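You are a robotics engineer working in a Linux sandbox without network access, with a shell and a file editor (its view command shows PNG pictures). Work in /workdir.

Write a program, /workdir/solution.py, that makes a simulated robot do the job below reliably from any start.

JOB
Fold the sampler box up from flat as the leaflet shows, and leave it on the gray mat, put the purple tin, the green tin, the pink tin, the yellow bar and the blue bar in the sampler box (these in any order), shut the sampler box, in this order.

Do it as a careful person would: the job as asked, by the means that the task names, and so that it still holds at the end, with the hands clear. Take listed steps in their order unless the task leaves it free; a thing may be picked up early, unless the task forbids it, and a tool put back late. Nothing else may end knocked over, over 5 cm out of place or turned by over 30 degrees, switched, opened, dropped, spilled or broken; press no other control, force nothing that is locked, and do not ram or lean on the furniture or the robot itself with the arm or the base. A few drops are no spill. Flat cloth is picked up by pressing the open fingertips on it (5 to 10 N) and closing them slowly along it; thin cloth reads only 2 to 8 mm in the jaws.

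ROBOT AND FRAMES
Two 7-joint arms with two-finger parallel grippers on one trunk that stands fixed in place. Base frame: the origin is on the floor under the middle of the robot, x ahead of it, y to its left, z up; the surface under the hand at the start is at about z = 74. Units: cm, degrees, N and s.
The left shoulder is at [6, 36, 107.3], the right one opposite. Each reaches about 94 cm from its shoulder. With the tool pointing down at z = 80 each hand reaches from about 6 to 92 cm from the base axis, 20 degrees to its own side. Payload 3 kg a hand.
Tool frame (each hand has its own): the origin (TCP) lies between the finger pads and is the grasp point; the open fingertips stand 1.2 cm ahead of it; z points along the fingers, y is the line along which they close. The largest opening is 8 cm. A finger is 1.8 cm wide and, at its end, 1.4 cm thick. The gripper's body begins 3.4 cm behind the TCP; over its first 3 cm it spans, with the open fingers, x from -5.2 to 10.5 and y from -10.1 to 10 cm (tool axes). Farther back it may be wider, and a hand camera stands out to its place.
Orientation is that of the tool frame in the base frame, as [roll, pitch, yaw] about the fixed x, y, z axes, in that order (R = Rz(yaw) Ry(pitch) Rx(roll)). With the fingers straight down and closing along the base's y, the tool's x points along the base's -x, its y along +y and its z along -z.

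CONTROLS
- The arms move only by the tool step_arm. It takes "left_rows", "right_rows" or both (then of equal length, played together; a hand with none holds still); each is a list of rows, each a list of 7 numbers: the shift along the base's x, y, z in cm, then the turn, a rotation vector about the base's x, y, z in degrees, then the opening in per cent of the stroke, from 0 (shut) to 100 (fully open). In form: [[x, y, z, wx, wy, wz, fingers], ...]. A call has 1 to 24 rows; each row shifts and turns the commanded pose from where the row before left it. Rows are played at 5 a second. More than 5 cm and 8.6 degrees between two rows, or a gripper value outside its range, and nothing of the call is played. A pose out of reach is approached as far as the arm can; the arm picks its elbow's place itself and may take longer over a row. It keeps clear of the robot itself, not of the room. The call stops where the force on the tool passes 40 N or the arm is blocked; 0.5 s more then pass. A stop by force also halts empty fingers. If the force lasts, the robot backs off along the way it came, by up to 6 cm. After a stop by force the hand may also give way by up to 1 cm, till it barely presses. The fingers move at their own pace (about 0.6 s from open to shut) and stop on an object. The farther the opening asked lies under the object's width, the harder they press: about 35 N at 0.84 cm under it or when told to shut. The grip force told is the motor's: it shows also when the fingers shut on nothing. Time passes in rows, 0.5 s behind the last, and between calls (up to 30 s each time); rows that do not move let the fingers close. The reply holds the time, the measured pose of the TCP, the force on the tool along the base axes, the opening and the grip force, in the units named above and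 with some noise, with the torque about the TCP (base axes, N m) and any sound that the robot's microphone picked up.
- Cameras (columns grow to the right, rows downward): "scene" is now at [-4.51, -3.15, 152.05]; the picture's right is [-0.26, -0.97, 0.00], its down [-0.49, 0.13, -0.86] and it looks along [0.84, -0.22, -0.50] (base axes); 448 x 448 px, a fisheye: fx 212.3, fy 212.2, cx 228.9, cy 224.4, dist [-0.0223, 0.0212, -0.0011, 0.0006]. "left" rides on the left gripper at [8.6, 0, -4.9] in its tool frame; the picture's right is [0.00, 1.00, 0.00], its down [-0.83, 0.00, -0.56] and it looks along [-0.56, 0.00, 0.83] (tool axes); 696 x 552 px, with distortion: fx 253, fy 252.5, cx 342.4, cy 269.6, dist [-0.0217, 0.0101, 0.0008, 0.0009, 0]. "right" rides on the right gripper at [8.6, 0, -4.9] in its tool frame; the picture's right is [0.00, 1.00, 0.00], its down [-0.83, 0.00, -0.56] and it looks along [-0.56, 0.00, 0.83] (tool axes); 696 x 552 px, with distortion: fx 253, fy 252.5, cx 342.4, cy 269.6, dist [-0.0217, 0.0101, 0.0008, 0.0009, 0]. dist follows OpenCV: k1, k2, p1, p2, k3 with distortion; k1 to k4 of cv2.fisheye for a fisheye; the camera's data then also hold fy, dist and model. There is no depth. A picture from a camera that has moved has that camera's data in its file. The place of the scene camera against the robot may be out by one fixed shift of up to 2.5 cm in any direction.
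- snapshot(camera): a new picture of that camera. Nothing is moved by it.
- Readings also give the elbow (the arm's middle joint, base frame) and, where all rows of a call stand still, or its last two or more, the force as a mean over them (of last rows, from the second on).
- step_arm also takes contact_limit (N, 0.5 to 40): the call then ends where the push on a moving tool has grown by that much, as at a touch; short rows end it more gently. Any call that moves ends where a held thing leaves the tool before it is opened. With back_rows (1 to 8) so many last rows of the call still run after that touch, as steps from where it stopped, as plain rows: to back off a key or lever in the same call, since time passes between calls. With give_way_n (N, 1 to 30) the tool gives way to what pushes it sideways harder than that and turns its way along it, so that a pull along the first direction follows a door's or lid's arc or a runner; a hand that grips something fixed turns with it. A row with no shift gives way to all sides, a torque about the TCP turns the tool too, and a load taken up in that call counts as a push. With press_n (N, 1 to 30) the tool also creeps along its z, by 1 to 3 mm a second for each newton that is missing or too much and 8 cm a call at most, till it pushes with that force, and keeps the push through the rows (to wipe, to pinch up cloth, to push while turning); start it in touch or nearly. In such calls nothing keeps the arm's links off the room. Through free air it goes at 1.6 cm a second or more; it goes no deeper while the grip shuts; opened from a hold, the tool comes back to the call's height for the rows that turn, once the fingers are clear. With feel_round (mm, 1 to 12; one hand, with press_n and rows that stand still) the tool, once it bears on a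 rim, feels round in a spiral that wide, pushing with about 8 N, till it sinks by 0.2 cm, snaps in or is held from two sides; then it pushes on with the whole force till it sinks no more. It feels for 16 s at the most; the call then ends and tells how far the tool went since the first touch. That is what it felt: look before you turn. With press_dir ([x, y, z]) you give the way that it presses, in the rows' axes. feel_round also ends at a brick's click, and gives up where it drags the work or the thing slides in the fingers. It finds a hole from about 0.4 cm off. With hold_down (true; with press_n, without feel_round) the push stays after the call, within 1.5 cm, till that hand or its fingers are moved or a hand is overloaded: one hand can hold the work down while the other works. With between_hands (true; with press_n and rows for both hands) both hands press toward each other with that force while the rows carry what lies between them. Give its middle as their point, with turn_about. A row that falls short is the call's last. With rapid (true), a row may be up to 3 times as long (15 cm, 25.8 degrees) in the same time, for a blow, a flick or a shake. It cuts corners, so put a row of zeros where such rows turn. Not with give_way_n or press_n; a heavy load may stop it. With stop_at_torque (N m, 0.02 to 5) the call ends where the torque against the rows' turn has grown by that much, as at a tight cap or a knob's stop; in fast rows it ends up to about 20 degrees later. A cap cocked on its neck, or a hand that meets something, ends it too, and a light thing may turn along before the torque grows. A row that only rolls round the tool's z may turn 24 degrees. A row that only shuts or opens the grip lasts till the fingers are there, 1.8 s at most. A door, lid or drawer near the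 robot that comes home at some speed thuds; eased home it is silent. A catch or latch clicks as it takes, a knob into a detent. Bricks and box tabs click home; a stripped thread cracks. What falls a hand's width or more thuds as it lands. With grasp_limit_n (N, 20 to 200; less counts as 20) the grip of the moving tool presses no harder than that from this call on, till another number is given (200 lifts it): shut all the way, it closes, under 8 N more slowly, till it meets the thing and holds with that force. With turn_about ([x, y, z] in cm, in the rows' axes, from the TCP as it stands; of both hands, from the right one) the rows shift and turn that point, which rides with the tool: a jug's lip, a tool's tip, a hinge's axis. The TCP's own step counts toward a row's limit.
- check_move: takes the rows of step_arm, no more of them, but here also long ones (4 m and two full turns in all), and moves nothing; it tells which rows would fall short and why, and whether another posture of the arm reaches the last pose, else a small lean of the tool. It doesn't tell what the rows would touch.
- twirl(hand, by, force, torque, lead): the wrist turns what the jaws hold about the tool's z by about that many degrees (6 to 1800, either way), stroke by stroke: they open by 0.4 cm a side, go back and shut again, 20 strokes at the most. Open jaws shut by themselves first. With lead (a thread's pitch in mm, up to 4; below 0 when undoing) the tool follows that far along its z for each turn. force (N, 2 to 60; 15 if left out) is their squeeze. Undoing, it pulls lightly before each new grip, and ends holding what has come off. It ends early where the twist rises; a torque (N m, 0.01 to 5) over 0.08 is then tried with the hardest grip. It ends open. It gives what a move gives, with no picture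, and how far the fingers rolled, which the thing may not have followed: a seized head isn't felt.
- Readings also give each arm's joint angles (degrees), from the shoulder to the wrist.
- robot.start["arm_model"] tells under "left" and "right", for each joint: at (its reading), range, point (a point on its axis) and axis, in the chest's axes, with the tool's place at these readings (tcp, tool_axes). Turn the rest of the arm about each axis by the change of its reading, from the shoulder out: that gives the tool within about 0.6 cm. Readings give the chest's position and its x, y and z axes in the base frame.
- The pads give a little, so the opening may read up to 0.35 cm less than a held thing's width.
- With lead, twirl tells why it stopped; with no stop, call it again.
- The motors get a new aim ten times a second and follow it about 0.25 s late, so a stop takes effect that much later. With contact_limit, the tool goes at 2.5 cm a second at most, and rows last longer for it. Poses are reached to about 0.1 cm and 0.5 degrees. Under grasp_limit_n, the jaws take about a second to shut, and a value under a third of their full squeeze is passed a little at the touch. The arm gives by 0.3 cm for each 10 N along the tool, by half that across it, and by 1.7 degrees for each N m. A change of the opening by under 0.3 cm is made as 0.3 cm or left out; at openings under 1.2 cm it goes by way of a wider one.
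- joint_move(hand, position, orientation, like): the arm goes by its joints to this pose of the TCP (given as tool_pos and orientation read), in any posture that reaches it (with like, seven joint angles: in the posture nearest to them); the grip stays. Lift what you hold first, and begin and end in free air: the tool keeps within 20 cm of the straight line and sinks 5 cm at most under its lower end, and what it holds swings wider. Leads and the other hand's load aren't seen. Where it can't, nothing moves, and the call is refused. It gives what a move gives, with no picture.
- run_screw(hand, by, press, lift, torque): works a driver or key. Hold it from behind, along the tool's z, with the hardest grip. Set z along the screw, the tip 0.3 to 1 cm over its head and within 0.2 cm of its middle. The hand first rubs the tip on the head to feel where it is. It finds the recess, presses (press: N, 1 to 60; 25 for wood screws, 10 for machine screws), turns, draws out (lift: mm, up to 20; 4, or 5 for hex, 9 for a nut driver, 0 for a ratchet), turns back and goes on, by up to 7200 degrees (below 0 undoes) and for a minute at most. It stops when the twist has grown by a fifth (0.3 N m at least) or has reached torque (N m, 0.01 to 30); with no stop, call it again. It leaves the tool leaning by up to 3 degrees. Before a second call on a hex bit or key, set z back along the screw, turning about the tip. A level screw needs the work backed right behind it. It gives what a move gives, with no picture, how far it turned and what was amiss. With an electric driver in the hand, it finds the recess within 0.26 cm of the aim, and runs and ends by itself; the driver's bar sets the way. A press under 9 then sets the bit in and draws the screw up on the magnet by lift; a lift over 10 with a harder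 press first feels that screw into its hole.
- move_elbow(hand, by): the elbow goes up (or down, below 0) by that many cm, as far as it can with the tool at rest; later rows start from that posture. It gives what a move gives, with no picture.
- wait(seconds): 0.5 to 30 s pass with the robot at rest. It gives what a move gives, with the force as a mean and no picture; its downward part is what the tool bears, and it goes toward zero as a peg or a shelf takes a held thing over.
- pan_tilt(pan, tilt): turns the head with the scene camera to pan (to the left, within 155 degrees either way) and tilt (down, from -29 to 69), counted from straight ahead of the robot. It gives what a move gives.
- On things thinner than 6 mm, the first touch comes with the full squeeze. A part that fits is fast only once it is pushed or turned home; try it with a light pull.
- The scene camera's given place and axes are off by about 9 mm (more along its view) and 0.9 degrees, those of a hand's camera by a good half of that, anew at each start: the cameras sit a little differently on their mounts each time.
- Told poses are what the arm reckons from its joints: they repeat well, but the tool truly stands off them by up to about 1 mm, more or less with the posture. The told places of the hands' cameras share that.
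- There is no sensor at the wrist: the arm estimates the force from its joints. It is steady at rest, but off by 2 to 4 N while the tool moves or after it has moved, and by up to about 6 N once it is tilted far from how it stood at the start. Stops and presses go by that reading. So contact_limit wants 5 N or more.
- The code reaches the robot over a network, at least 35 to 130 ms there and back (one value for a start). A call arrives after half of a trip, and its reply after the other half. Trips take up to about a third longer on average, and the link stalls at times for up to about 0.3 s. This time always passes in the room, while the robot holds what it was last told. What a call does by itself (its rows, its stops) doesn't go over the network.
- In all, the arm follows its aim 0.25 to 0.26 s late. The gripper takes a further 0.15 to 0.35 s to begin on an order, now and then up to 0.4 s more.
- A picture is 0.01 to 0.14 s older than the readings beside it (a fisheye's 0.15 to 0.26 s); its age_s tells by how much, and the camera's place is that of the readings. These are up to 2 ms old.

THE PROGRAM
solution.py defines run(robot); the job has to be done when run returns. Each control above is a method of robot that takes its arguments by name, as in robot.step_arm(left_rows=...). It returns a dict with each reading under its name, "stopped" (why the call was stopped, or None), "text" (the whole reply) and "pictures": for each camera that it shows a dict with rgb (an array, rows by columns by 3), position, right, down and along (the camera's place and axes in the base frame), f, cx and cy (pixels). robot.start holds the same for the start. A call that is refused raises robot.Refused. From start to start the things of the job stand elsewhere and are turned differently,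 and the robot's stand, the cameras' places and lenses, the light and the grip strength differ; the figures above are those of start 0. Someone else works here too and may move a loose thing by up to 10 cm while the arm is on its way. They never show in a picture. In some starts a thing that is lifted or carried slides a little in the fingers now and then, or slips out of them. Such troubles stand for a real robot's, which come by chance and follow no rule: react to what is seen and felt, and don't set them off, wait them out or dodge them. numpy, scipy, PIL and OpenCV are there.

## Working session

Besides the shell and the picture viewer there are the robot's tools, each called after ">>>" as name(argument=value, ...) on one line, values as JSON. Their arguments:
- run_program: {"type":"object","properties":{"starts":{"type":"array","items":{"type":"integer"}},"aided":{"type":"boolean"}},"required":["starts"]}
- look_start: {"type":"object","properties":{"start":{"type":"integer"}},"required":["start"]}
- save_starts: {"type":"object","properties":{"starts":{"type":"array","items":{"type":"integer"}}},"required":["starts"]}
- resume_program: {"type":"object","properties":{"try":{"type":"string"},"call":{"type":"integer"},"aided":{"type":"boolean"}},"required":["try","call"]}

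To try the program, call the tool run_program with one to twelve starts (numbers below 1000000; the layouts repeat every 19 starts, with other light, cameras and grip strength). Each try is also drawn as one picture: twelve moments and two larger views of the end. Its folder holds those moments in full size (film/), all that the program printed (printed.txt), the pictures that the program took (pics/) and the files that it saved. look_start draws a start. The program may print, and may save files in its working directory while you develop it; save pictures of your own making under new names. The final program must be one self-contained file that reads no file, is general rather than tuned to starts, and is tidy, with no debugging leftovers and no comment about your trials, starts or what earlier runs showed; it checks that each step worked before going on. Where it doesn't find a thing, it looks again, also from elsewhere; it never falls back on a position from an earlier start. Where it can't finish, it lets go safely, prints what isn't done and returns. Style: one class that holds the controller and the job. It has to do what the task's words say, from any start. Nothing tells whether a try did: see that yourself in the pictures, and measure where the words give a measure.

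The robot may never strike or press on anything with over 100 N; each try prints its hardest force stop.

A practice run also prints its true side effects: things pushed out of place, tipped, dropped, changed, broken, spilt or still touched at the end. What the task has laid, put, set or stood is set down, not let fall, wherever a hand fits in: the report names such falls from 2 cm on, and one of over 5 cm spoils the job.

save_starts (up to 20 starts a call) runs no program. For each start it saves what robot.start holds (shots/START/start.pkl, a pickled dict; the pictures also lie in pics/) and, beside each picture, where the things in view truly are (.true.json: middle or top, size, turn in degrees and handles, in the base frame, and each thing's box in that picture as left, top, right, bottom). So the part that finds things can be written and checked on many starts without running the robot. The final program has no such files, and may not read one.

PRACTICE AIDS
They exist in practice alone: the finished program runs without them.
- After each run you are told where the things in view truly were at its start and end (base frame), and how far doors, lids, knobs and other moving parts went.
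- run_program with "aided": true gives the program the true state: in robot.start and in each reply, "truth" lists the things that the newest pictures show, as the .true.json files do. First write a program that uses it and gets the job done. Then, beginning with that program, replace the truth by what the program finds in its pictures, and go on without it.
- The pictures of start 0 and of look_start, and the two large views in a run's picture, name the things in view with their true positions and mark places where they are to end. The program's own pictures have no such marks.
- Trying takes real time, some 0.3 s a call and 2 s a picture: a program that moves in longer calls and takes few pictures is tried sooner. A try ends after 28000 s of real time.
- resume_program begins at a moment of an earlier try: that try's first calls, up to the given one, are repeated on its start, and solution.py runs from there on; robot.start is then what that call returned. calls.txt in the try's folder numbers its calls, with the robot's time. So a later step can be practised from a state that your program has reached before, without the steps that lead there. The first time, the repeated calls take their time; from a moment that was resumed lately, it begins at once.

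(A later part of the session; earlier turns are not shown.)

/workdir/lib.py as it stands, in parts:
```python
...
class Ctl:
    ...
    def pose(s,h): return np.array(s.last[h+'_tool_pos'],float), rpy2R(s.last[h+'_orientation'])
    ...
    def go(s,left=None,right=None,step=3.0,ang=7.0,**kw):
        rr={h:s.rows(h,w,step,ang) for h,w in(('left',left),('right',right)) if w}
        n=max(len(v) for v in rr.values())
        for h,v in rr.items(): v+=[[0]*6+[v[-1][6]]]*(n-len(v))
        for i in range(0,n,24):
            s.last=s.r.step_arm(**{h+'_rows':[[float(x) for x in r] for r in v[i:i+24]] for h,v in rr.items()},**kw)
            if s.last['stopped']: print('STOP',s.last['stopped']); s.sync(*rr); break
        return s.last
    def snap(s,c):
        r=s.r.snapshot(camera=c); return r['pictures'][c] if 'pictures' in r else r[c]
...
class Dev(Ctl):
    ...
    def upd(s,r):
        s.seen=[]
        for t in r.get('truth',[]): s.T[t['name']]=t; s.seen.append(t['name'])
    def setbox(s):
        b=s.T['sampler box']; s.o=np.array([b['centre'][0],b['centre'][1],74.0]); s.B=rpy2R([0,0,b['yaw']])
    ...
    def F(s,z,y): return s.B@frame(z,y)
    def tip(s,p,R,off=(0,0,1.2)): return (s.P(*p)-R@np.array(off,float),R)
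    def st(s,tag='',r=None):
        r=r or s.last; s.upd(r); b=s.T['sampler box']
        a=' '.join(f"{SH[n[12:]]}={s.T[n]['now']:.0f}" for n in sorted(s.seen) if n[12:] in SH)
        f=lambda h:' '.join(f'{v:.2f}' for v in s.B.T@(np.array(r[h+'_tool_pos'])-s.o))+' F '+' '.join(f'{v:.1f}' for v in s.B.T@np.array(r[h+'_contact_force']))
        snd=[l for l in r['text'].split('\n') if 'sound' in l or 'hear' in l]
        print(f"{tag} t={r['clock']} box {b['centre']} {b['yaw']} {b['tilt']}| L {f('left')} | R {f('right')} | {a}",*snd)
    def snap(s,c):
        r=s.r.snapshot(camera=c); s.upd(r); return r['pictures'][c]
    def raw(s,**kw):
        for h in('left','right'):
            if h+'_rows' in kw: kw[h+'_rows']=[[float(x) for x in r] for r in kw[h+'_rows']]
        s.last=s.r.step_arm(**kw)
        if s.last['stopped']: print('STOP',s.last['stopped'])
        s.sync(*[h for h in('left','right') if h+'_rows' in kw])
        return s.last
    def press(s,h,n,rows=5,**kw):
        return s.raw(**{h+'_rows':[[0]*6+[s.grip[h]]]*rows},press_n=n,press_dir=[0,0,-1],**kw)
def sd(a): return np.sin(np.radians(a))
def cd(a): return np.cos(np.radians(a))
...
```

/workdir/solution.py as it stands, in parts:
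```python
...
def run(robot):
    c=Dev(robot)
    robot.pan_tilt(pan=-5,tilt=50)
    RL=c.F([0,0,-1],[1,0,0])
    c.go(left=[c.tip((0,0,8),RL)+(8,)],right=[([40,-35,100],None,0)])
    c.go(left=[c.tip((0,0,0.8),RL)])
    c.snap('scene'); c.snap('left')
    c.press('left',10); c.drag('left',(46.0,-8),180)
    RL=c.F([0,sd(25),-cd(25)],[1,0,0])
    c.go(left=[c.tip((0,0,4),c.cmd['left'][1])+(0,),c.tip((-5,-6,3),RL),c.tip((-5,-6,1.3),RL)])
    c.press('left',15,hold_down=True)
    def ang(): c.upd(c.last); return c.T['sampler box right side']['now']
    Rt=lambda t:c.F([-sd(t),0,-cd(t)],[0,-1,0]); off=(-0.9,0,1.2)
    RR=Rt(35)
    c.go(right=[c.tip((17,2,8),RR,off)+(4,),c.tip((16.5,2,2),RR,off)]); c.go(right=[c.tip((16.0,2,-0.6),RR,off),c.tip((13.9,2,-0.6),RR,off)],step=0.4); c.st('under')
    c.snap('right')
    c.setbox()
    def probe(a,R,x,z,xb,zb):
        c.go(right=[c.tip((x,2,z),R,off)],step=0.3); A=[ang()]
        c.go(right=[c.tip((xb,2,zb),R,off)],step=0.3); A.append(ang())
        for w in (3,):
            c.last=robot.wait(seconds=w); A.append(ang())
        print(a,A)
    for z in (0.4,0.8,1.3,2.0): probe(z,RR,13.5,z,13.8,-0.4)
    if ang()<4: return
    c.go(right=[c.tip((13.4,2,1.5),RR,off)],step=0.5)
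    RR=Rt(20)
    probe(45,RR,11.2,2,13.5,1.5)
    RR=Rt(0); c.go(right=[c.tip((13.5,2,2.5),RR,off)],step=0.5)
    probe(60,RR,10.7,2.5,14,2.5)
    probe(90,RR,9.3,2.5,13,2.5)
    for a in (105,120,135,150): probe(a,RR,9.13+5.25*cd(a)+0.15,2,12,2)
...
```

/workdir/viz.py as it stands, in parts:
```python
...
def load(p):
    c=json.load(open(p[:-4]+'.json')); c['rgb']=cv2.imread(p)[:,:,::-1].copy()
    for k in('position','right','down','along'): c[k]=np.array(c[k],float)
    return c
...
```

View /workdir/pics/s.png

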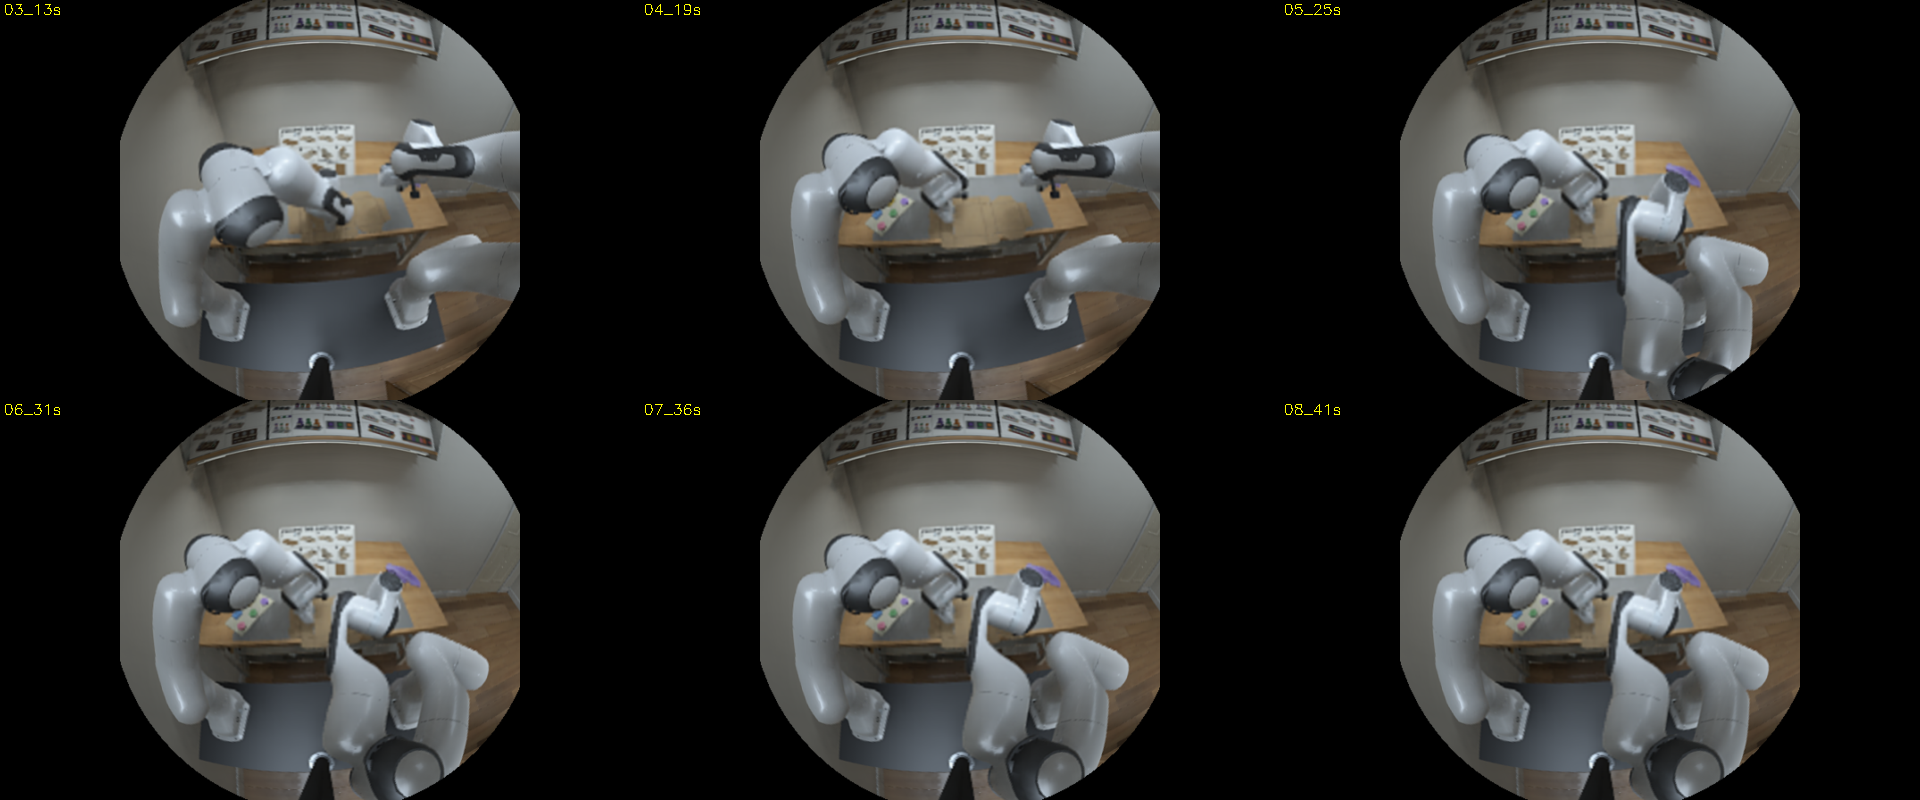

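```bash
cd /workdir; cat > kin.py <<'E'
import numpy as np, pickle
from scipy.spatial.transform import Rotation as Rot
def rot(a,t):
    K=np.array([[0,-a[2],a[1]],[a[2],0,-a[0]],[-a[1],a[0],0]]); return np.eye(3)+np.sin(t)*K+(1-np.cos(t))*K@K
class Arm:
    def __init__(s,start,h):
        m=start['arm_model'][h]; c=np.array(start['chest position'])
        s.q0=np.array(m['at']); s.rng=np.array(m['range']); s.pt=np.array(m['point'])+c
        s.ax=np.array(m['axis']); s.ax/=np.linalg.norm(s.ax,axis=1)[:,None]; s.tcp=np.array(m['tcp'])+c; s.R0=np.array(m['tool_axes']).T
    def fk(s,q):
        R=np.eye(3); t=np.zeros(3); P=[];A=[]
        for i in range(7):
            p=R@s.pt[i]+t; a=R@s.ax[i]; P.append(p); A.append(a)
            Q=rot(a,np.radians(q[i]-s.q0[i])); R=Q@R; t=Q@(t-p)+p
        return R@s.tcp+t,R@s.R0,np.array(P),np.array(A)
    def ik(s,p,R,q,it=100,mid=0.0):
        q=np.array(q,float); c=s.rng.mean(1); w=(s.rng[:,1]-s.rng[:,0])/2
        for k in range(it):
            p0,R0,P,A=s.fk(q); e=np.r_[p-p0,20*Rot.from_matrix(R@R0.T).as_rotvec()]
            J=np.vstack([np.cross(A,p0-P).T,20*A.T])
            Ji=J.T@np.linalg.inv(J@J.T+1.0*np.eye(6)); d=Ji@e
            if mid and k<it-10: u=(q-c)/w; d+=(np.eye(7)-np.linalg.pinv(J)@J)@(-mid*u**5/(w/100))
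            d*=min(1,0.2/np.abs(d).max()+1e-12); q=np.clip(q+np.degrees(d),s.rng[:,0],s.rng[:,1])
            if not mid and np.linalg.norm(e)<0.02: break
        return q,np.linalg.norm(e)
    def margin(s,q): return np.minimum(q-s.rng[:,0],s.rng[:,1]-q)
START=pickle.load(open('/workdir/shots/0/start.pkl','rb'))
ARM={h:Arm(START,h) for h in('left','right')}
if __name__=='__main__':
    np.set_printoptions(precision=2,suppress=True)
    for h,q in(('left',[22.3, 51.2, 11.5, 93.9, 30.4, 28.7, 86.6]),('right',[16.1, 37.6, 4.4, 73.9, 8.6, 100.7, 19.4])):
        p,R,P,A=ARM[h].fk(q); print(p,Rot.from_matrix(R).as_euler('xyz',degrees=True),P[3],ARM[h].rng.T)
E
python3 kin.py
python3 - <<'E'
s=open('/workdir/solution.py').read()
s=s.replace("right=[([40,-35,100],None,0)]","right=[([48,-33,98],c.F([0,0,-1],[-1,0,0]),8)]").replace("(46.0,-8)","(46.0,-3)")
s=s.replace("[0,-1,0]); off=(-0.9,0,1.2)","[-1,0,0]); off=(0,-4,1.2)").replace("RR=Rt(35)","RR=Rt(22)").replace("RR,off)+(4,)","RR,off)+(8,)")
s=s.replace("c.tip((16.0,2,-0.6),RR,off),c.tip((13.9,2,-0.6),RR,off)","c.tip((16.0,2,-0.3),RR,off),c.tip((13.9,2,-0.3),RR,off)")
s=s.replace("probe(z,RR,13.5,z,13.8,-0.4)","probe(z,RR,13.6,z,13.9,-0.3)").replace("(0.4,0.8,1.3,2.0)","(0.5,0.8,1.2,1.8)")
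open('/workdir/solution.py','w').write(s)
E
```

```text
[63.95 -3.88 75.71] [-179.77  -25.12  -96.25] [ 32.84  23.22 120.81] [[-164.  -99. -164.    6. -164.  -33. -209.]
 [ 164.   99.  164.  174.  164.  179.  119.]]
[ 62.31 -12.05  99.2 ] [-179.96  -34.02 -179.89] [ 30.6  -28.23 127.33] [[-164.  -99. -164.    6. -164.  -33. -209.]
 [ 164.   99.  164.  174.  164.  179.  119.]]
```

>>> run_program(starts=[8], aided=true)

```text
start 8: the program ran to its end; ended at 201 s after 55 calls; force stops 0; side effects: sampler is still touched; picture: runs/014_start8/film.png
truly, at the start (base frame, cm): sampler box middle [58.5, -7.8, 74.2], turned 174.0 degrees; gray mat top [57.1, -6.0, 74.0], turned -90.0 degrees; purple tin middle [58.8, 23.8, 75.9], turned -125.0 degrees; sampler box inside top [58.5, -7.9, 74.3], turned 174.0 degrees; green tin middle [51.4, 29.0, 75.9], turned -125.0 degrees; pink tin middle [44.1, 34.1, 75.9], turned -125.0 degrees; yellow bar middle [59.9, 32.3, 75.9], turned -125.0 degrees; blue bar middle [51.7, 38.0, 75.9], turned -125.0 degrees; cream prep board middle [53.6, 32.0, 74.5], turned -125.0 degrees; sampler box back wall middle [57.3, -17.9, 74.2], turned to -0.0 degrees (shut 90.0, open 0.0); sampler box right side middle [46.8, -6.4, 74.2], turned to -0.0 degrees (shut 90.0, open 0.0); sampler box right back ear middle [45.7, -16.5, 74.2], turned to 0.0 degrees (shut 90.0, open 0.0); sampler box left side middle [70.2, -9.1, 74.2], turned to -0.0 degrees (shut 90.0, open 0.0); sampler box front wall middle [59.6, 2.4, 74.2], turned to -0.0 degrees (shut 90.0, open 0.0); sampler box left back ear middle [69.0, -19.2, 74.2], turned to 0.0 degrees (shut 90.0, open 0.0); sampler box lid middle [56.2, -27.6, 74.2],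 turned to 0.0 degrees (shut 90.0, open 0.0)
truly, at the end (base frame, cm): sampler box middle [47.3, -3.2, 74.2], turned -176.0 degrees; gray mat top [57.1, -6.0, 74.0], turned -90.0 degrees; purple tin middle [58.8, 23.8, 75.9], turned -125.0 degrees; sampler box inside top [47.4, -3.4, 74.3], turned -176.0 degrees; green tin middle [51.4, 29.0, 75.9], turned -125.0 degrees; pink tin middle [44.1, 34.1, 75.9], turned -125.0 degrees; yellow bar middle [59.9, 32.3, 75.9], turned -125.0 degrees; blue bar middle [51.7, 38.0, 75.9], turned -125.0 degrees; sampler box right side middle [35.7, -4.1, 75.0], turned to 18.3 degrees (shut 90.0, open 0.0); sampler box front wall middle [46.6, 6.9, 74.2], turned to 0.5 degrees (shut 90.0, open 0.0); sampler box wall top middle [46.3, 9.8, 74.2], turned to -0.0 degrees (shut 90.0, open 0.0); sampler box left front ear middle [58.3, 7.8, 74.2], turned to 1.1 degrees (shut 90.0, open 0.0); sampler box right back ear middle [36.6, -14.2, 75.0], turned to 0.0 degrees (shut 90.0, open 0.0); sampler box left side middle [59.1, -2.3, 74.2], turned to 0.2 degrees (shut 90.0, open 0.0); sampler box inner wall middle [46.1, 12.7, 74.2], turned to -0.0 degrees (shut 90.0, open 0.0); sampler box right front ear middle [35.0, 6.0, 75.0], turned to 0.3 degrees (shut 90.0, open 0.0)
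truly, parts that move: sampler box back wall turns from 90 (shut) to 0 (open) degrees: -0 at the start, -1.6 to -0 on the way, -0 at the end; sampler box right side turns from 90 (shut) to 0 (open) degrees: -0 at the start, -0.3 to 42.8 on the way, 18.3 at the end; sampler box right back ear turns from 90 (shut) to 0 (open) degrees: 0 at the start, 0 to 0 on the way, 0 at the end; sampler box left side turns from 90 (shut) to 0 (open) degrees: -0 at the start, -0 to 0.2 on the way, 0.2 at the end; sampler box front wall turns from 90 (shut) to 0 (open) degrees: -0 at the start, -0 to 1.7 on the way, 0.5 at the end; sampler box left back ear turns from 90 (shut) to 0 (open) degrees: 0 at the start, 0 to 0 on the way, 0 at the end; sampler box lid turns from 90 (shut) to 0 (open) degrees: 0 at the start, -0.4 to 0 on the way, 0 at the end; sampler box wall top turns from 90 (shut) to 0 (open) degrees: -0 at the start, -0 to -0 on the way, -0 at the end
drag t=13.2 box [49.0, -3.5, 74.2] -179.0 0| L 12.84 -3.42 1.49 F -3.9 0.4 6.9 | R 7.79 26.11 24.02 F 0.2 1.0 -1.1 | BW=0 FW=0 IW=0 LFE=0 LS=0 RBE=0 RFE=0 RS=0 WT=0
drag t=14.9 box [46.8, -3.0, 74.2] -178.0 0| L 15.85 -3.60 1.49 F -5.6 -0.1 9.4 | R 7.79 26.11 24.02 F 0.2 1.1 -1.0 | BW=0 FW=0 IW=0 LFE=0 LS=0 RBE=0 RFE=0 RS=0 WT=0
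drag t=16.3 box [46.2, -3.0, 74.2] -179.0 0| L 16.65 -3.57 1.52 F -3.7 0.9 7.0 | R 7.78 26.11 24.02 F 0.2 1.0 -1.1 | BW=0 FW=0 IW=0 LFE=0 LS=0 RBE=0 RFE=0 RS=0 WT=0
under t=27.9 box [46.4, -3.0, 74.2] -179.0 0| L -5.14 -6.48 1.73 F -2.8 2.6 13.1 | R 10.76 2.03 2.25 F 4.6 0.6 0.0 | BW=-0 FW=0 IW=0 LFE=0 LS=0 RBE=0 RFE=0 RS=-0 WT=0
0.5 [8.5, 1.2, 1.2]
0.8 [12.2, 1.3, 1.3]
1.2 [15.3, 1.7, 1.7]
1.8 [19.5, 4.9, 4.9]
45 [42.8, 18.3, 18.3]
60 [18.3, 18.3, 18.3]
90 [18.3, 18.3, 18.3]
105 [18.3, 18.3, 18.3]
120 [18.3, 18.3, 18.3]
135 [18.3, 18.3, 18.3]
150 [18.3, 18.3, 18.3]
18.3
18.3
end t=200.6 box [47.3, -3.2, 74.2] -176.0 0| L -5.07 -6.51 1.72 F -4.1 1.0 15.1 | R 12.67 2.09 3.35 F 0.0 0.0 -0.9 | BW=-0 FW=0 IW=-0 LBE=0 LFE=1 LS=0 LID=0 RBE=0 RFE=0 RW=0 RS=18 WT=-0
```

```bash
cd /workdir; cat runs/014_start8/calls.txt | tr '\n' ';' | cut -c 1-900; cat > solution.py <<'E'
import sys,os
sys.path.insert(0,'/workdir')
from lib import *
def run(robot):
    c=Dev(robot)
    def ang(): c.upd(c.last); return c.T['sampler box right side']['now']
    Rt=lambda t:c.F([-sd(t),0,-cd(t)],[-1,0,0]); off=(0,-4,1.2)
    c.st('start'); c.snap('right')
    def probe(a,R,pts,back):
        c.go(right=[c.tip((x,3,z),R,off) for x,z in pts],step=0.4); A=[ang()]; f=c.B.T@np.array(c.last['right_contact_force'])
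        c.go(right=[c.tip((x,3,z),R,off) for x,z in back],step=0.6); A.append(ang())
        c.last=robot.wait(seconds=2); A.append(ang())
        print(a,A,f.round(1),(c.B.T@np.array(c.last['right_contact_force'])).round(1))
    R=Rt(20)
    c.go(right=[c.tip((15,3,2),R,off),c.tip((14.8,3,0.7),R,off)],step=0.5)
    probe(60,R,[(13.5,0.8),(10.6,2)],[(13.5,1)])
    R=Rt(10)
    probe(90,R,[(11.5,1.5),(9.3,1.8)],[(13,1.5)])
    R=Rt(3)
    for a in (105,120,135,150): probe(a,R,[(9.3,1.8),(9.13+5.25*cd(a)+0.15,1.5)],[(12,1.5)])
    c.last=robot.wait(seconds=30); print(ang());c.last=robot.wait(seconds=30); print(ang()); c.st('end')
    c.snap('left')
E
```

```text
1 1.2 s pan_tilt;2 5.0 s step_arm;3 6.2 s step_arm;4 6.3 s snapshot;5 6.4 s snapshot;6 8.0 s step_arm;7 13.2 s step_arm;8 14.9 s step_arm;9 16.3 s step_arm;10 17.5 s step_arm;11 19.6 s step_arm;12 21.2 s step_arm;13 24.9 s step_arm;14 27.9 s step_arm;15 28.0 s snapshot;16 29.5 s step_arm;17 30.7 s step_arm;18 34.3 s wait;19 35.6 s step_arm;20 37.0 s step_arm;21 40.6 s wait;22 42.6 s step_arm;23 44.4 s step_arm;24 48.0 s wait;25 50.2 s step_arm;26 52.4 s step_arm;27 55.9 s wait;28 57.3 s step_arm;29 59.5 s step_arm;30 61.7 s step_arm;31 65.3 s wait;32 66.6 s step_arm;33 69.2 s step_arm;34 72.2 s step_arm;35 75.8 s wait;36 80.4 s step_arm;37 83.6 s step_arm;38 87.2 s wait;39 91.4 s step_arm;40 94.8 s step_arm;41 98.4 s wait;42 102.2 s step_arm;43 106.4 s step_arm;44 110.0 s wait;45 114.9 s step_arm;46 119.9 s step_arm;47 123.5 s wait;48 128.9 s step_arm;49 129.7 s step_arm;50 135.1 s step_
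```

>>> resume_program(try="014_start8", call=31, aided=true)

```text
start 8: the program ran to its end; ended at 178 s after 23 calls; force stops 0; side effects: sampler is still touched; picture: runs/015_start8/film.png
truly, at the start (base frame, cm): sampler box middle [58.5, -7.8, 74.2], turned 174.0 degrees; gray mat top [57.1, -6.0, 74.0], turned -90.0 degrees; purple tin middle [58.8, 23.8, 75.9], turned -125.0 degrees; sampler box inside top [58.5, -7.9, 74.3], turned 174.0 degrees; green tin middle [51.4, 29.0, 75.9], turned -125.0 degrees; pink tin middle [44.1, 34.1, 75.9], turned -125.0 degrees; yellow bar middle [59.9, 32.3, 75.9], turned -125.0 degrees; blue bar middle [51.7, 38.0, 75.9], turned -125.0 degrees; cream prep board middle [53.6, 32.0, 74.5], turned -125.0 degrees; sampler box back wall middle [57.3, -17.9, 74.2], turned to -0.0 degrees (shut 90.0, open 0.0); sampler box right side middle [46.8, -6.4, 74.2], turned to -0.0 degrees (shut 90.0, open 0.0); sampler box right back ear middle [45.7, -16.5, 74.2], turned to 0.0 degrees (shut 90.0, open 0.0); sampler box left side middle [70.2, -9.1, 74.2], turned to -0.0 degrees (shut 90.0, open 0.0); sampler box front wall middle [59.6, 2.4, 74.2], turned to -0.0 degrees (shut 90.0, open 0.0); sampler box left back ear middle [69.0, -19.2, 74.2], turned to 0.0 degrees (shut 90.0, open 0.0); sampler box lid middle [56.2, -27.6, 74.2], turned to 0.0 degrees (shut 90.0, open 0.0)
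truly, at the end (base frame, cm): sampler box middle [47.9, -3.6, 74.2], turned -172.0 degrees; gray mat top [57.1, -6.0, 74.0], turned -90.0 degrees; purple tin middle [58.8, 23.8, 75.9], turned -125.0 degrees; sampler box inside top [47.9, -3.7, 74.3], turned -172.0 degrees; green tin middle [51.4, 29.0, 75.9], turned -125.0 degrees; pink tin middle [44.1, 34.1, 75.9], turned -125.0 degrees; yellow bar middle [59.9, 32.3, 75.9], turned -125.0 degrees; blue bar middle [51.7, 38.0, 75.9], turned -125.0 degrees; sampler box right side middle [37.2, -5.1, 76.2], turned to 49.6 degrees (shut 90.0, open 0.0); sampler box front wall middle [46.4, 6.5, 74.2], turned to 0.5 degrees (shut 90.0, open 0.0); sampler box wall top middle [46.0, 9.4, 74.2], turned to -0.0 degrees (shut 90.0, open 0.0); sampler box left front ear middle [58.0, 8.2, 74.2], turned to 1.1 degrees (shut 90.0, open 0.0); sampler box right back ear middle [38.6, -15.1, 76.1], turned to 0.0 degrees (shut 90.0, open 0.0); sampler box left side middle [59.5, -1.9, 74.2], turned to 0.2 degrees (shut 90.0, open 0.0); sampler box inner wall middle [45.6, 12.3, 74.2], turned to -0.0 degrees (shut 90.0, open 0.0); sampler box right front ear middle [35.7, 5.0, 76.2], turned to 0.3 degrees (shut 90.0, open 0.0)
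truly, parts that move: sampler box back wall turns from 90 (shut) to 0 (open) degrees: -0 at the start, -0 to -0 on the way, -0 at the end; sampler box right side turns from 90 (shut) to 0 (open) degrees: -0 at the start, -0.3 to 97 on the way, 49.6 at the end; sampler box right back ear turns from 90 (shut) to 0 (open) degrees: 0 at the start, 0 to 0 on the way, 0 at the end; sampler box left side turns from 90 (shut) to 0 (open) degrees: -0 at the start, -0 to 0.2 on the way, 0.2 at the end; sampler box front wall turns from 90 (shut) to 0 (open) degrees: -0 at the start, -0 to 1.7 on the way, 0.5 at the end; sampler box left back ear turns from 90 (shut) to 0 (open) degrees: 0 at the start, 0 to 0 on the way, 0 at the end; sampler box lid turns from 90 (shut) to 0 (open) degrees: 0 at the start, 0 to 0 on the way, 0 at the end; sampler box wall top turns from 90 (shut) to 0 (open) degrees: -0 at the start, -0 to -0 on the way, -0 at the end
start t=65.3 box [47.5, -3.1, 74.2] -176.0 0| L -4.46 -6.48 1.72 F -6.9 0.8 14.2 | R 11.36 1.32 3.96 F 1.2 0.6 1.4 | FW=0 IW=-0 LFE=1 LS=0 RBE=0 RFE=0 RS=18 WT=-0
60 [57.1, 25.9, 25.8] [ 5.1  1.3 -0.4] [ 0.3  0.1 -0.4]
90 [78.7, 37.3, 37.3] [4.2 1.9 1.1] [ 0.8 -0.2 -0.2]
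105 [97.0, 47.0, 47.0] [ 8.1 -0.1  2.7] [ 0.9 -0.1 -0.3]
120 [95.1, 49.0, 49.0] [9.4 2.8 1.6] [0.9 1.2 0.6]
135 [92.3, 49.6, 49.6] [7.4 1.2 1.4] [ 1.3 -0.4  0.7]
150 [90.3, 49.6, 49.6] [6.5 1.3 2.2] [ 1.4  0.1 -0.1]
49.6
49.6
end t=178.3 box [47.9, -3.6, 74.2] -172.0 0| L -4.35 -6.41 1.69 F -4.8 1.5 14.8 | R 11.93 2.80 3.40 F 1.4 0.4 0.1 | FW=0 IW=-0 LFE=1 LS=0 RBE=0 RFE=0 RS=50 WT=-0
```

```bash
cd /workdir; tail -3 runs/015_start8/calls.txt; cat > solution.py <<'E'
import sys,os
sys.path.insert(0,'/workdir')
from lib import *
def run(robot):
    c=Dev(robot)
    def ang(): c.upd(c.last); return c.T['sampler box right side']['now']
    R=c.F([0,0,-1],[-1,0,0])
    c.go(right=[c.tip((13,3,8),R),c.tip((15,3,8),R)+(0,),c.tip((15,3,2.5),R)],step=1.5)
    def at(a,r=4.2):
        x=9.13+r*cd(a)+0.15*sd(a); z=0.17+r*sd(a)-0.15*cd(a)
        return c.tip((x,3,z),R,(0,1.4,1.2))
    for A0 in (110,130,150,165,175,180):
        c.go(right=[at(a) for a in list(range(60,A0,10))+[A0]],step=0.8); A=[ang()]; f=c.B.T@np.array(c.last['right_contact_force'])
        c.go(right=[at(a) for a in range(A0-10,39,-10)],step=0.8); A.append(ang())
        print(A0,A,f.round(1))
    c.go(right=[at(a) for a in list(range(60,175,10))+[175]],step=0.8); robot.wait(seconds=15)
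    c.go(right=[at(a) for a in range(A0-10,39,-10)],step=0.8); print('held',ang())
    c.last=robot.wait(seconds=30); print(ang()); c.st('end')
    c.snap('left')
E
```

```text
52 147.7 s wait
53 178.3 s wait
54 178.4 s snapshot
```

>>> resume_program(try="015_start8", call=42, aided=true)

```text
start 8: the program ran to its end; ended at 180 s after 18 calls; force stops 0; side effects: sampler is still touched; picture: runs/016_start8/film.png
truly, at the start (base frame, cm): sampler box middle [58.5, -7.8, 74.2], turned 174.0 degrees; gray mat top [57.1, -6.0, 74.0], turned -90.0 degrees; purple tin middle [58.8, 23.8, 75.9], turned -125.0 degrees; sampler box inside top [58.5, -7.9, 74.3], turned 174.0 degrees; green tin middle [51.4, 29.0, 75.9], turned -125.0 degrees; pink tin middle [44.1, 34.1, 75.9], turned -125.0 degrees; yellow bar middle [59.9, 32.3, 75.9], turned -125.0 degrees; blue bar middle [51.7, 38.0, 75.9], turned -125.0 degrees; cream prep board middle [53.6, 32.0, 74.5], turned -125.0 degrees; sampler box back wall middle [57.3, -17.9, 74.2], turned to -0.0 degrees (shut 90.0, open 0.0); sampler box right side middle [46.8, -6.4, 74.2], turned to -0.0 degrees (shut 90.0, open 0.0); sampler box right back ear middle [45.7, -16.5, 74.2], turned to 0.0 degrees (shut 90.0, open 0.0); sampler box left side middle [70.2, -9.1, 74.2], turned to -0.0 degrees (shut 90.0, open 0.0); sampler box front wall middle [59.6, 2.4, 74.2], turned to -0.0 degrees (shut 90.0, open 0.0); sampler box left back ear middle [69.0, -19.2, 74.2], turned to 0.0 degrees (shut 90.0, open 0.0); sampler box lid middle [56.2, -27.6, 74.2], turned to 0.0 degrees (shut 90.0, open 0.0)
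truly, at the end (base frame, cm): sampler box middle [47.9, -3.5, 74.2], turned -172.0 degrees; gray mat top [57.1, -6.0, 74.0], turned -90.0 degrees; purple tin middle [58.8, 23.8, 75.9], turned -125.0 degrees; sampler box inside top [47.9, -3.7, 74.3], turned -172.0 degrees; green tin middle [51.4, 29.0, 75.9], turned -125.0 degrees; pink tin middle [44.1, 34.1, 75.9], turned -125.0 degrees; yellow bar middle [59.9, 32.3, 75.9], turned -125.0 degrees; blue bar middle [51.7, 38.0, 75.9], turned -125.0 degrees; sampler box right side middle [39.2, -4.8, 76.8], turned to 97.4 degrees (shut 90.0, open 0.0); sampler box front wall middle [46.4, 6.6, 74.2], turned to 0.1 degrees (shut 90.0, open 0.0); sampler box right back ear middle [38.5, -14.3, 77.0], turned to -45.7 degrees (shut 90.0, open 0.0); sampler box wall top middle [46.0, 9.5, 74.2], turned to -0.0 degrees (shut 90.0, open 0.0); sampler box left front ear middle [58.1, 8.3, 74.2], turned to 1.1 degrees (shut 90.0, open 0.0); sampler box left side middle [59.5, -1.8, 74.2], turned to 0.2 degrees (shut 90.0, open 0.0); sampler box inner wall middle [45.6, 12.3, 74.2], turned to -0.0 degrees (shut 90.0, open 0.0); sampler box right front ear middle [35.8, 4.1, 77.0], turned to -45.7 degrees (shut 90.0, open 0.0)
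truly, parts that move: sampler box back wall turns from 90 (shut) to 0 (open) degrees: -0 at the start, -0 to -0 on the way, 0 at the end; sampler box right side turns from 90 (shut) to 0 (open) degrees: -0 at the start, -0 to 163.5 on the way, 97.4 at the end; sampler box right back ear turns from 90 (shut) to 0 (open) degrees: 0 at the start, -79.8 to 0 on the way, -45.7 at the end; sampler box left side turns from 90 (shut) to 0 (open) degrees: -0 at the start, -0 to 0.2 on the way, 0.2 at the end; sampler box front wall turns from 90 (shut) to 0 (open) degrees: -0 at the start, -0 to 0.6 on the way, 0.1 at the end; sampler box left back ear turns from 90 (shut) to 0 (open) degrees: 0 at the start, 0 to 0 on the way, 0 at the end; sampler box lid turns from 90 (shut) to 0 (open) degrees: 0 at the start, 0 to 0 on the way, 0 at the end; sampler box wall top turns from 90 (shut) to 0 (open) degrees: -0 at the start, -0 to -0 on the way, -0 at the end
110 [107.6, 52.6] [ 4.5 -0.4  1.5]
130 [128.3, 63.7] [ 2.4 -0.8  3.1]
150 [143.4, 72.1] [7.1 0.2 9.4]
165 [151.8, 79.7] [12.9  2.6 23.1]
175 [162.8, 85.8] [11.3  1.6 21.5]
180 [163.5, 89.9] [13.9  3.3 29.7]
held 97.4
97.4
end t=180.2 box [47.9, -3.5, 74.2] -172.0 0| L -4.45 -6.53 1.68 F -4.7 1.7 14.7 | R 13.79 3.03 3.87 F 1.0 0.2 0.8 | FW=0 IW=-0 LFE=1 LS=0 RBE=-46 RFE=-46 RS=97 WT=-0
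```

```bash
cd /workdir; cat > solution.py <<'E'
import sys,os
sys.path.insert(0,'/workdir')
from lib import *
def run(robot):
    c=Dev(robot)
    robot.pan_tilt(pan=-5,tilt=50)
    RL=c.F([0,sd(25),-cd(25)],[1,0,0])
    c.go(left=[c.tip((-5,-5,8),RL)+(0,)],right=[c.tip((15,4,8),c.F([0,0,-1],[-1,0,0]))+(0,)])
    c.snap('scene'); c.snap('right')
    def ang(): c.upd(c.last); return c.T['sampler box right side']['now']
    V=[('out',0,7,0.06,0),('out',3,7,0.06,0),('out',0,7,0.15,0),('out',6,7,0.1,0),
       ('side',0,7,0.06,0),('side',3,7,0.06,0),('side',0,7,0.15,0),('side',6,7,0.1,0),('side',2,7,0.1,5),('side',2,11,0.1,5),('side',-3,7,0.1,5)]
    for kind,tilt,N,dz,gap in V:
        c.setbox(); RL=c.F([0,sd(25),-cd(25)],[1,0,0])
        if kind=='out': RR=c.F([-sd(tilt),0,-cd(tilt)],[-1,0,0]); off=(0,1.4,1.2); h=2.8*sd(max(0,tilt))
        else: RR=c.F([-sd(tilt),0,-cd(tilt)],[0,-1,0]); off=(-0.9,0,1.2); h=1.8*sd(max(0,tilt))
        c.go(left=[c.tip((-5,-5,1.2),RL)],right=[c.tip((15.2,4,2),RR,off)+(gap,),c.tip((15.2,4,0.6+h),RR,off)])
        c.press('left',22,hold_down=True)
        c.go(right=[c.tip((15.2,4,-0.02+h),RR,off)],step=0.2)
        c.go(right=[c.tip((14.25,4,0.0+h),RR,off)],step=0.2); f=c.B.T@np.array(c.last['right_contact_force']); z0=c.pose('right')[0][2]
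        inw=list(c.B@np.array([-1,0,0.])); g=c.grip['right']; n=int(round(1.1/dz))
        c.raw(right_rows=[[0,0,0,0,0,0,g]]*4+[[0,0,dz,0,0,0,g]]*n,press_n=N,press_dir=inw)
        print(kind,tilt,N,dz,gap,'F',f.round(1),'rise %.2f'%(c.pose('right')[0][2]-z0),'edge %.2f'%(5.25*sd(ang())),ang(),c.T['sampler box']['centre'])
        c.raw(right_rows=[list(c.B@np.array([0.5,0,.1]))+[0,0,0,g]]*4,left_rows=[[0,0,0.4,0,0,0,0]]*4); ang()
E
```

```text
(no output)
```

>>> run_program(starts=[8], aided=true)

```text
start 8: the program ran to its end; ended at 129 s after 70 calls; force stops 4, the hardest at 40 N; side effects: none; picture: runs/017_start8/film.png
truly, at the start (base frame, cm): sampler box middle [58.5, -7.8, 74.2], turned 174.0 degrees; gray mat top [57.1, -6.0, 74.0], turned -90.0 degrees; purple tin middle [58.8, 23.8, 75.9], turned -125.0 degrees; sampler box inside top [58.5, -7.9, 74.3], turned 174.0 degrees; green tin middle [51.4, 29.0, 75.9], turned -125.0 degrees; pink tin middle [44.1, 34.1, 75.9], turned -125.0 degrees; yellow bar middle [59.9, 32.3, 75.9], turned -125.0 degrees; blue bar middle [51.7, 38.0, 75.9], turned -125.0 degrees; cream prep board middle [53.6, 32.0, 74.5], turned -125.0 degrees; sampler box back wall middle [57.3, -17.9, 74.2], turned to -0.0 degrees (shut 90.0, open 0.0); sampler box right side middle [46.8, -6.4, 74.2], turned to -0.0 degrees (shut 90.0, open 0.0); sampler box right back ear middle [45.7, -16.5, 74.2], turned to 0.0 degrees (shut 90.0, open 0.0); sampler box left side middle [70.2, -9.1, 74.2], turned to -0.0 degrees (shut 90.0, open 0.0); sampler box front wall middle [59.6, 2.4, 74.2], turned to -0.0 degrees (shut 90.0, open 0.0); sampler box left back ear middle [69.0, -19.2, 74.2], turned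 to 0.0 degrees (shut 90.0, open 0.0); sampler box lid middle [56.2, -27.6, 74.2], turned to 0.0 degrees (shut 90.0, open 0.0)
truly, at the end (base frame, cm): sampler box middle [61.3, -8.7, 74.2], turned -180.0 degrees; gray mat top [57.1, -6.0, 74.0], turned -90.0 degrees; purple tin middle [58.8, 23.8, 75.9], turned -125.0 degrees; sampler box inside top [61.3, -8.9, 74.3], turned -180.0 degrees; green tin middle [51.4, 29.0, 75.9], turned -125.0 degrees; pink tin middle [44.1, 34.1, 75.9], turned -125.0 degrees; yellow bar middle [59.9, 32.3, 75.9], turned -125.0 degrees; blue bar middle [51.7, 38.0, 75.9], turned -125.0 degrees; sampler box right side middle [49.5, -8.8, 74.2], turned to 0.3 degrees (shut 90.0, open 0.0); sampler box front wall middle [61.2, 1.5, 74.2], turned to 0.1 degrees (shut 90.0, open 0.0); sampler box left front ear middle [73.0, 1.6, 74.2], turned to 0.2 degrees (shut 90.0, open 0.0); sampler box right back ear middle [49.6, -18.9, 74.2], turned to 0.0 degrees (shut 90.0, open 0.0); sampler box left side middle [73.1, -8.6, 74.2], turned to 1.0 degrees (shut 90.0, open 0.0); sampler box wall top middle [61.2, 4.4, 74.2], turned to -0.0 degrees (shut 90.0, open 0.0); sampler box inner wall middle [61.2, 7.3, 74.2], turned to -0.0 degrees (shut 90.0, open 0.0); sampler box right front ear middle [49.5, 1.4, 74.2], turned to -0.0 degrees (shut 90.0, open 0.0)
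truly, parts that move: sampler box back wall turns from 90 (shut) to 0 (open) degrees: -0 at the start, -0 to -0 on the way, -0 at the end; sampler box right side turns from 90 (shut) to 0 (open) degrees: -0 at the start, -0 to 9.1 on the way, 0.3 at the end; sampler box right back ear turns from 90 (shut) to 0 (open) degrees: 0 at the start, 0 to 0 on the way, 0 at the end; sampler box left side turns from 90 (shut) to 0 (open) degrees: -0 at the start, -0 to 1 on the way, 1 at the end; sampler box front wall turns from 90 (shut) to 0 (open) degrees: -0 at the start, -0 to 0.2 on the way, 0.1 at the end; sampler box left back ear turns from 90 (shut) to 0 (open) degrees: 0 at the start, 0 to 0 on the way, 0 at the end; sampler box lid turns from 90 (shut) to 0 (open) degrees: 0 at the start, 0 to 0 on the way, 0 at the end; sampler box left front ear turns from 90 (shut) to 0 (open) degrees: -0 at the start, -0 to 0.2 on the way, 0.2 at the end
out 0 7 0.06 0 F [3.1 1.1 1.6] rise 0.78 edge 0.79 8.7 [58.9, -7.9, 74.2]
out 3 7 0.06 0 F [ 1.7 -0.3  2.8] rise 0.88 edge 0.83 9.1 [59.1, -8.0, 74.2]
STOP stopped in row 5 (right hand): the force on the tool passed its limit at 40 N (the readings are from after the stop); the commanded pose is now the measured one
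out 0 7 0.15 0 F [1.4 0.5 0.1] rise 0.95 edge 0.55 6.0 [59.7, -8.0, 74.3]
out 6 7 0.1 0 F [3.4 1.2 3.6] rise 0.98 edge 0.01 0.1 [59.8, -8.1, 74.2]
STOP stopped in row 5 (right hand): the force on the tool passed its limit at 40 N (the readings are from after the stop); the commanded pose is now the measured one
side 0 7 0.06 0 F [3.  1.  2.3] rise 1.03 edge 0.12 1.3 [60.4, -8.2, 74.2]
side 3 7 0.06 0 F [3.9 0.4 2.5] rise 0.94 edge 0.12 1.3 [60.7, -8.4, 74.2]
STOP stopped in row 5 (right hand): the force on the tool passed its limit at 40 N (the readings are from after the stop); the commanded pose is now the measured one
side 0 7 0.15 0 F [3.4 1.  1.2] rise 0.96 edge 0.12 1.3 [60.7, -8.4, 74.2]
STOP stopped in row 3 (right hand): the force on the tool passed its limit at 40 N (the readings are from after the stop); the commanded pose is now the measured one
side 6 7 0.1 0 F [ 1.5 -0.7  0.3] rise 1.09 edge 0.12 1.3 [60.8, -8.4, 74.2]
side 2 7 0.1 5 F [ 2.5 -0.7  1.8] rise 1.07 edge 0.10 1.1 [61.1, -8.5, 74.2]
side 2 11 0.1 5 F [4.6 2.  4.3] rise 1.04 edge 0.09 1.0 [61.4, -8.7, 74.2]
side -3 7 0.1 5 F [10.7  3.1 24.7] rise 1.01 edge 0.03 0.3 [61.5, -8.7, 74.2]
```

```bash
cd /workdir; cat > solution.py <<'E'
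import sys,os
sys.path.insert(0,'/workdir')
from lib import *
def run(robot):
    c=Dev(robot)
    robot.pan_tilt(pan=-5,tilt=50)
    RL=c.F([0,sd(25),-cd(25)],[1,0,0])
    c.go(left=[c.tip((-5,-5,8),RL)+(0,)],right=[c.tip((15,4,8),c.F([0,0,-1],[-1,0,0]))+(0,)])
    c.snap('scene'); c.snap('right')
    def ang(): c.upd(c.last); return c.T['sampler box right side']['now']
    def show(t):
        p,R=c.pose('right'); q=c.B.T@(p+R@np.array(off)-c.o); p,R=c.cmd['right']; k=c.B.T@(p+R@np.array(off)-c.o)
        c.upd(c.last); b=c.B.T@(np.array(c.T['sampler box']['centre'])-c.o)
        print(' ',t,'cmd %.2f %.2f is %.2f %.2f'%(k[0],k[2],q[0],q[2]),'F',(c.B.T@np.array(c.last['right_contact_force'])).round(0),'FL',(c.B.T@np.array(c.last['left_contact_force'])).round(0),'box %.1f'%b[0],ang())
    V=[(0,6,0.1,0.05),(2,6,0.1,0.05),(0,5,0.1,0.1),(-2,6,0.1,0.05),(1,6,0.15,0.05)]
    off=(0,1.4,1.2)
    for tilt,N,dz,z in V:
        c.setbox(); RL=c.F([0,sd(25),-cd(25)],[1,0,0])
        RR=c.F([-sd(tilt),0,-cd(tilt)],[-1,0,0]); h=2.8*sd(max(0,tilt))
        print(tilt,N,dz,z)
        c.go(left=[c.tip((-5,-5,1.2),RL)],right=[c.tip((15.0,4,2),RR,off),c.tip((15.0,4,0.6+h),RR,off)])
        c.press('left',22,hold_down=True)
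        c.go(right=[c.tip((15.0,4,z+h),RR,off)],step=0.2); show('down')
        for x in (14.5,14.2): c.go(right=[c.tip((x,4,z+h),RR,off)],step=0.15); show('in')
        inw=list(c.B@np.array([-1,0,0.])); g=c.grip['right']; n=int(round(1.2/dz))
        c.raw(right_rows=[[0,0,0,0,0,0,g]]*3+[[0,0,dz,0,0,0,g]]*n,press_n=N,press_dir=inw); show('up')
        c.raw(right_rows=[list(c.B@np.array([0.5,0,.1]))+[0,0,0,g]]*4+[[0]*7]*2,left_rows=[[0,0,0.4,0,0,0,0]]*4+[[0]*7]*2); ang()
E
```

```text
(no output)
```

>>> run_program(starts=[8], aided=true)

```text
start 8: the program ran to its end; ended at 63 s after 39 calls; force stops 0; side effects: none; picture: runs/018_start8/film.png
truly, at the start (base frame, cm): sampler box middle [58.5, -7.8, 74.2], turned 174.0 degrees; gray mat top [57.1, -6.0, 74.0], turned -90.0 degrees; purple tin middle [58.8, 23.8, 75.9], turned -125.0 degrees; sampler box inside top [58.5, -7.9, 74.3], turned 174.0 degrees; green tin middle [51.4, 29.0, 75.9], turned -125.0 degrees; pink tin middle [44.1, 34.1, 75.9], turned -125.0 degrees; yellow bar middle [59.9, 32.3, 75.9], turned -125.0 degrees; blue bar middle [51.7, 38.0, 75.9], turned -125.0 degrees; cream prep board middle [53.6, 32.0, 74.5], turned -125.0 degrees; sampler box back wall middle [57.3, -17.9, 74.2], turned to -0.0 degrees (shut 90.0, open 0.0); sampler box right side middle [46.8, -6.4, 74.2], turned to -0.0 degrees (shut 90.0, open 0.0); sampler box right back ear middle [45.7, -16.5, 74.2], turned to 0.0 degrees (shut 90.0, open 0.0); sampler box left side middle [70.2, -9.1, 74.2], turned to -0.0 degrees (shut 90.0, open 0.0); sampler box front wall middle [59.6, 2.4, 74.2], turned to -0.0 degrees (shut 90.0, open 0.0); sampler box left back ear middle [69.0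, -19.2, 74.2], turned to 0.0 degrees (shut 90.0, open 0.0); sampler box lid middle [56.2, -27.6, 74.2], turned to 0.0 degrees (shut 90.0, open 0.0)
truly, at the end (base frame, cm): sampler box middle [59.3, -8.0, 74.2], turned 175.0 degrees; gray mat top [57.1, -6.0, 74.0], turned -90.0 degrees; purple tin middle [58.8, 23.8, 75.9], turned -125.0 degrees; sampler box inside top [59.2, -8.1, 74.3], turned 175.0 degrees; green tin middle [51.4, 29.0, 75.9], turned -125.0 degrees; pink tin middle [44.1, 34.1, 75.9], turned -125.0 degrees; yellow bar middle [59.9, 32.3, 75.9], turned -125.0 degrees; blue bar middle [51.7, 38.0, 75.9], turned -125.0 degrees; sampler box front wall middle [60.1, 2.2, 74.2], turned to 0.0 degrees (shut 90.0, open 0.0); sampler box right side middle [47.5, -7.0, 74.2], turned to 0.1 degrees (shut 90.0, open 0.0); sampler box left front ear middle [71.8, 1.2, 74.2], turned to 0.0 degrees (shut 90.0, open 0.0); sampler box right back ear middle [46.7, -17.1, 74.2], turned to 0.0 degrees (shut 90.0, open 0.0); sampler box left side middle [71.0, -9.0, 74.2], turned to 0.0 degrees (shut 90.0, open 0.0); sampler box wall top middle [60.4, 5.1, 74.2], turned to -0.0 degrees (shut 90.0, open 0.0); sampler box inner wall middle [60.6, 7.9, 74.2], turned to -0.0 degrees (shut 90.0, open 0.0); sampler box right front ear middle [48.4, 3.2, 74.2], turned to 0.0 degrees (shut 90.0, open 0.0)
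truly, parts that move: sampler box back wall turns from 90 (shut) to 0 (open) degrees: -0 at the start, -0 to -0 on the way, -0 at the end; sampler box right side turns from 90 (shut) to 0 (open) degrees: -0 at the start, -0 to 12.2 on the way, 0.1 at the end; sampler box right back ear turns from 90 (shut) to 0 (open) degrees: 0 at the start, 0 to 0 on the way, 0 at the end; sampler box left side turns from 90 (shut) to 0 (open) degrees: -0 at the start, -0 to -0 on the way, 0 at the end; sampler box front wall turns from 90 (shut) to 0 (open) degrees: -0 at the start, -0 to -0 on the way, 0 at the end; sampler box left back ear turns from 90 (shut) to 0 (open) degrees: 0 at the start, 0 to 0 on the way, 0 at the end; sampler box lid turns from 90 (shut) to 0 (open) degrees: 0 at the start, 0 to 0 on the way, 0 at the end; sampler box left front ear turns from 90 (shut) to 0 (open) degrees: -0 at the start, -0 to -0 on the way, 0 at the end
0 6 0.1 0.05
  down cmd 15.00 0.05 is 15.04 0.09 F [ 1. -0. -1.] FL [ 4. -1. 22.] box -0.1 0.0
  in cmd 14.50 0.05 is 14.57 0.12 F [ 2. -0.  1.] FL [ 4. -1. 22.] box -0.1 0.0
  in cmd 14.20 0.05 is 14.24 0.09 F [2. 1. 2.] FL [ 3. -1. 22.] box -0.1 0.0
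  up cmd 13.89 1.14 is 13.89 1.14 F [ 4.  3. -3.] FL [ 1. -1. 22.] box -0.3 11.0
2 6 0.1 0.05
  down cmd 15.00 0.15 is 15.03 0.22 F [1. 1. 0.] FL [ 5. -1. 23.] box -0.1 0.0
  in cmd 14.50 0.15 is 14.54 0.18 F [2. 0. 1.] FL [ 5. -1. 23.] box -0.1 0.0
  in cmd 14.20 0.15 is 14.25 0.20 F [ 2. -0.  0.] FL [ 5. -1. 23.] box -0.1 0.0
  up cmd 13.79 1.31 is 13.79 1.31 F [ 5.  2. -2.] FL [ 0.  0. 21.] box -0.3 12.2
0 5 0.1 0.1
  down cmd 15.00 0.10 is 15.02 0.11 F [0. 0. 1.] FL [ 3. -0. 21.] box -0.1 0.0
  in cmd 14.50 0.10 is 14.61 0.13 F [ 1.  1. -0.] FL [ 2. -0. 21.] box -0.1 0.0
  in cmd 14.20 0.10 is 14.24 0.14 F [ 2.  1. -0.] FL [ 3. -0. 21.] box -0.2 0.0
  up cmd 13.82 1.32 is 13.82 1.32 F [ 0.  1. -1.] FL [ 0.  1. 21.] box -0.3 0.0
-2 6 0.1 0.05
  down cmd 15.00 0.05 is 15.04 0.08 F [ 2. -0. -1.] FL [ 4. -3. 22.] box -0.1 0.0
  in cmd 14.50 0.05 is 14.59 0.11 F [ 1.  0. -1.] FL [ 3. -3. 22.] box -0.1 0.0
  in cmd 14.20 0.05 is 14.23 0.11 F [ 1.  0. -0.] FL [ 3. -3. 22.] box -0.1 0.0
  up cmd 13.83 1.12 is 13.83 1.12 F [ 5.  2. -2.] FL [ 0. -1. 23.] box -0.3 10.9
1 6 0.15 0.05
  down cmd 15.00 0.10 is 15.00 0.12 F [1. 1. 1.] FL [ 5.  0. 23.] box -0.1 0.0
  in cmd 14.50 0.10 is 14.56 0.16 F [1. 1. 0.] FL [ 5.  0. 22.] box -0.1 0.0
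  in cmd 14.20 0.10 is 14.34 0.12 F [3. 1. 4.] FL [ 5.  0. 22.] box -0.1 0.0
  up cmd 13.65 1.27 is 13.65 1.27 F [ 1.  1. -0.] FL [ 2.  1. 22.] box -0.2 0.1
```

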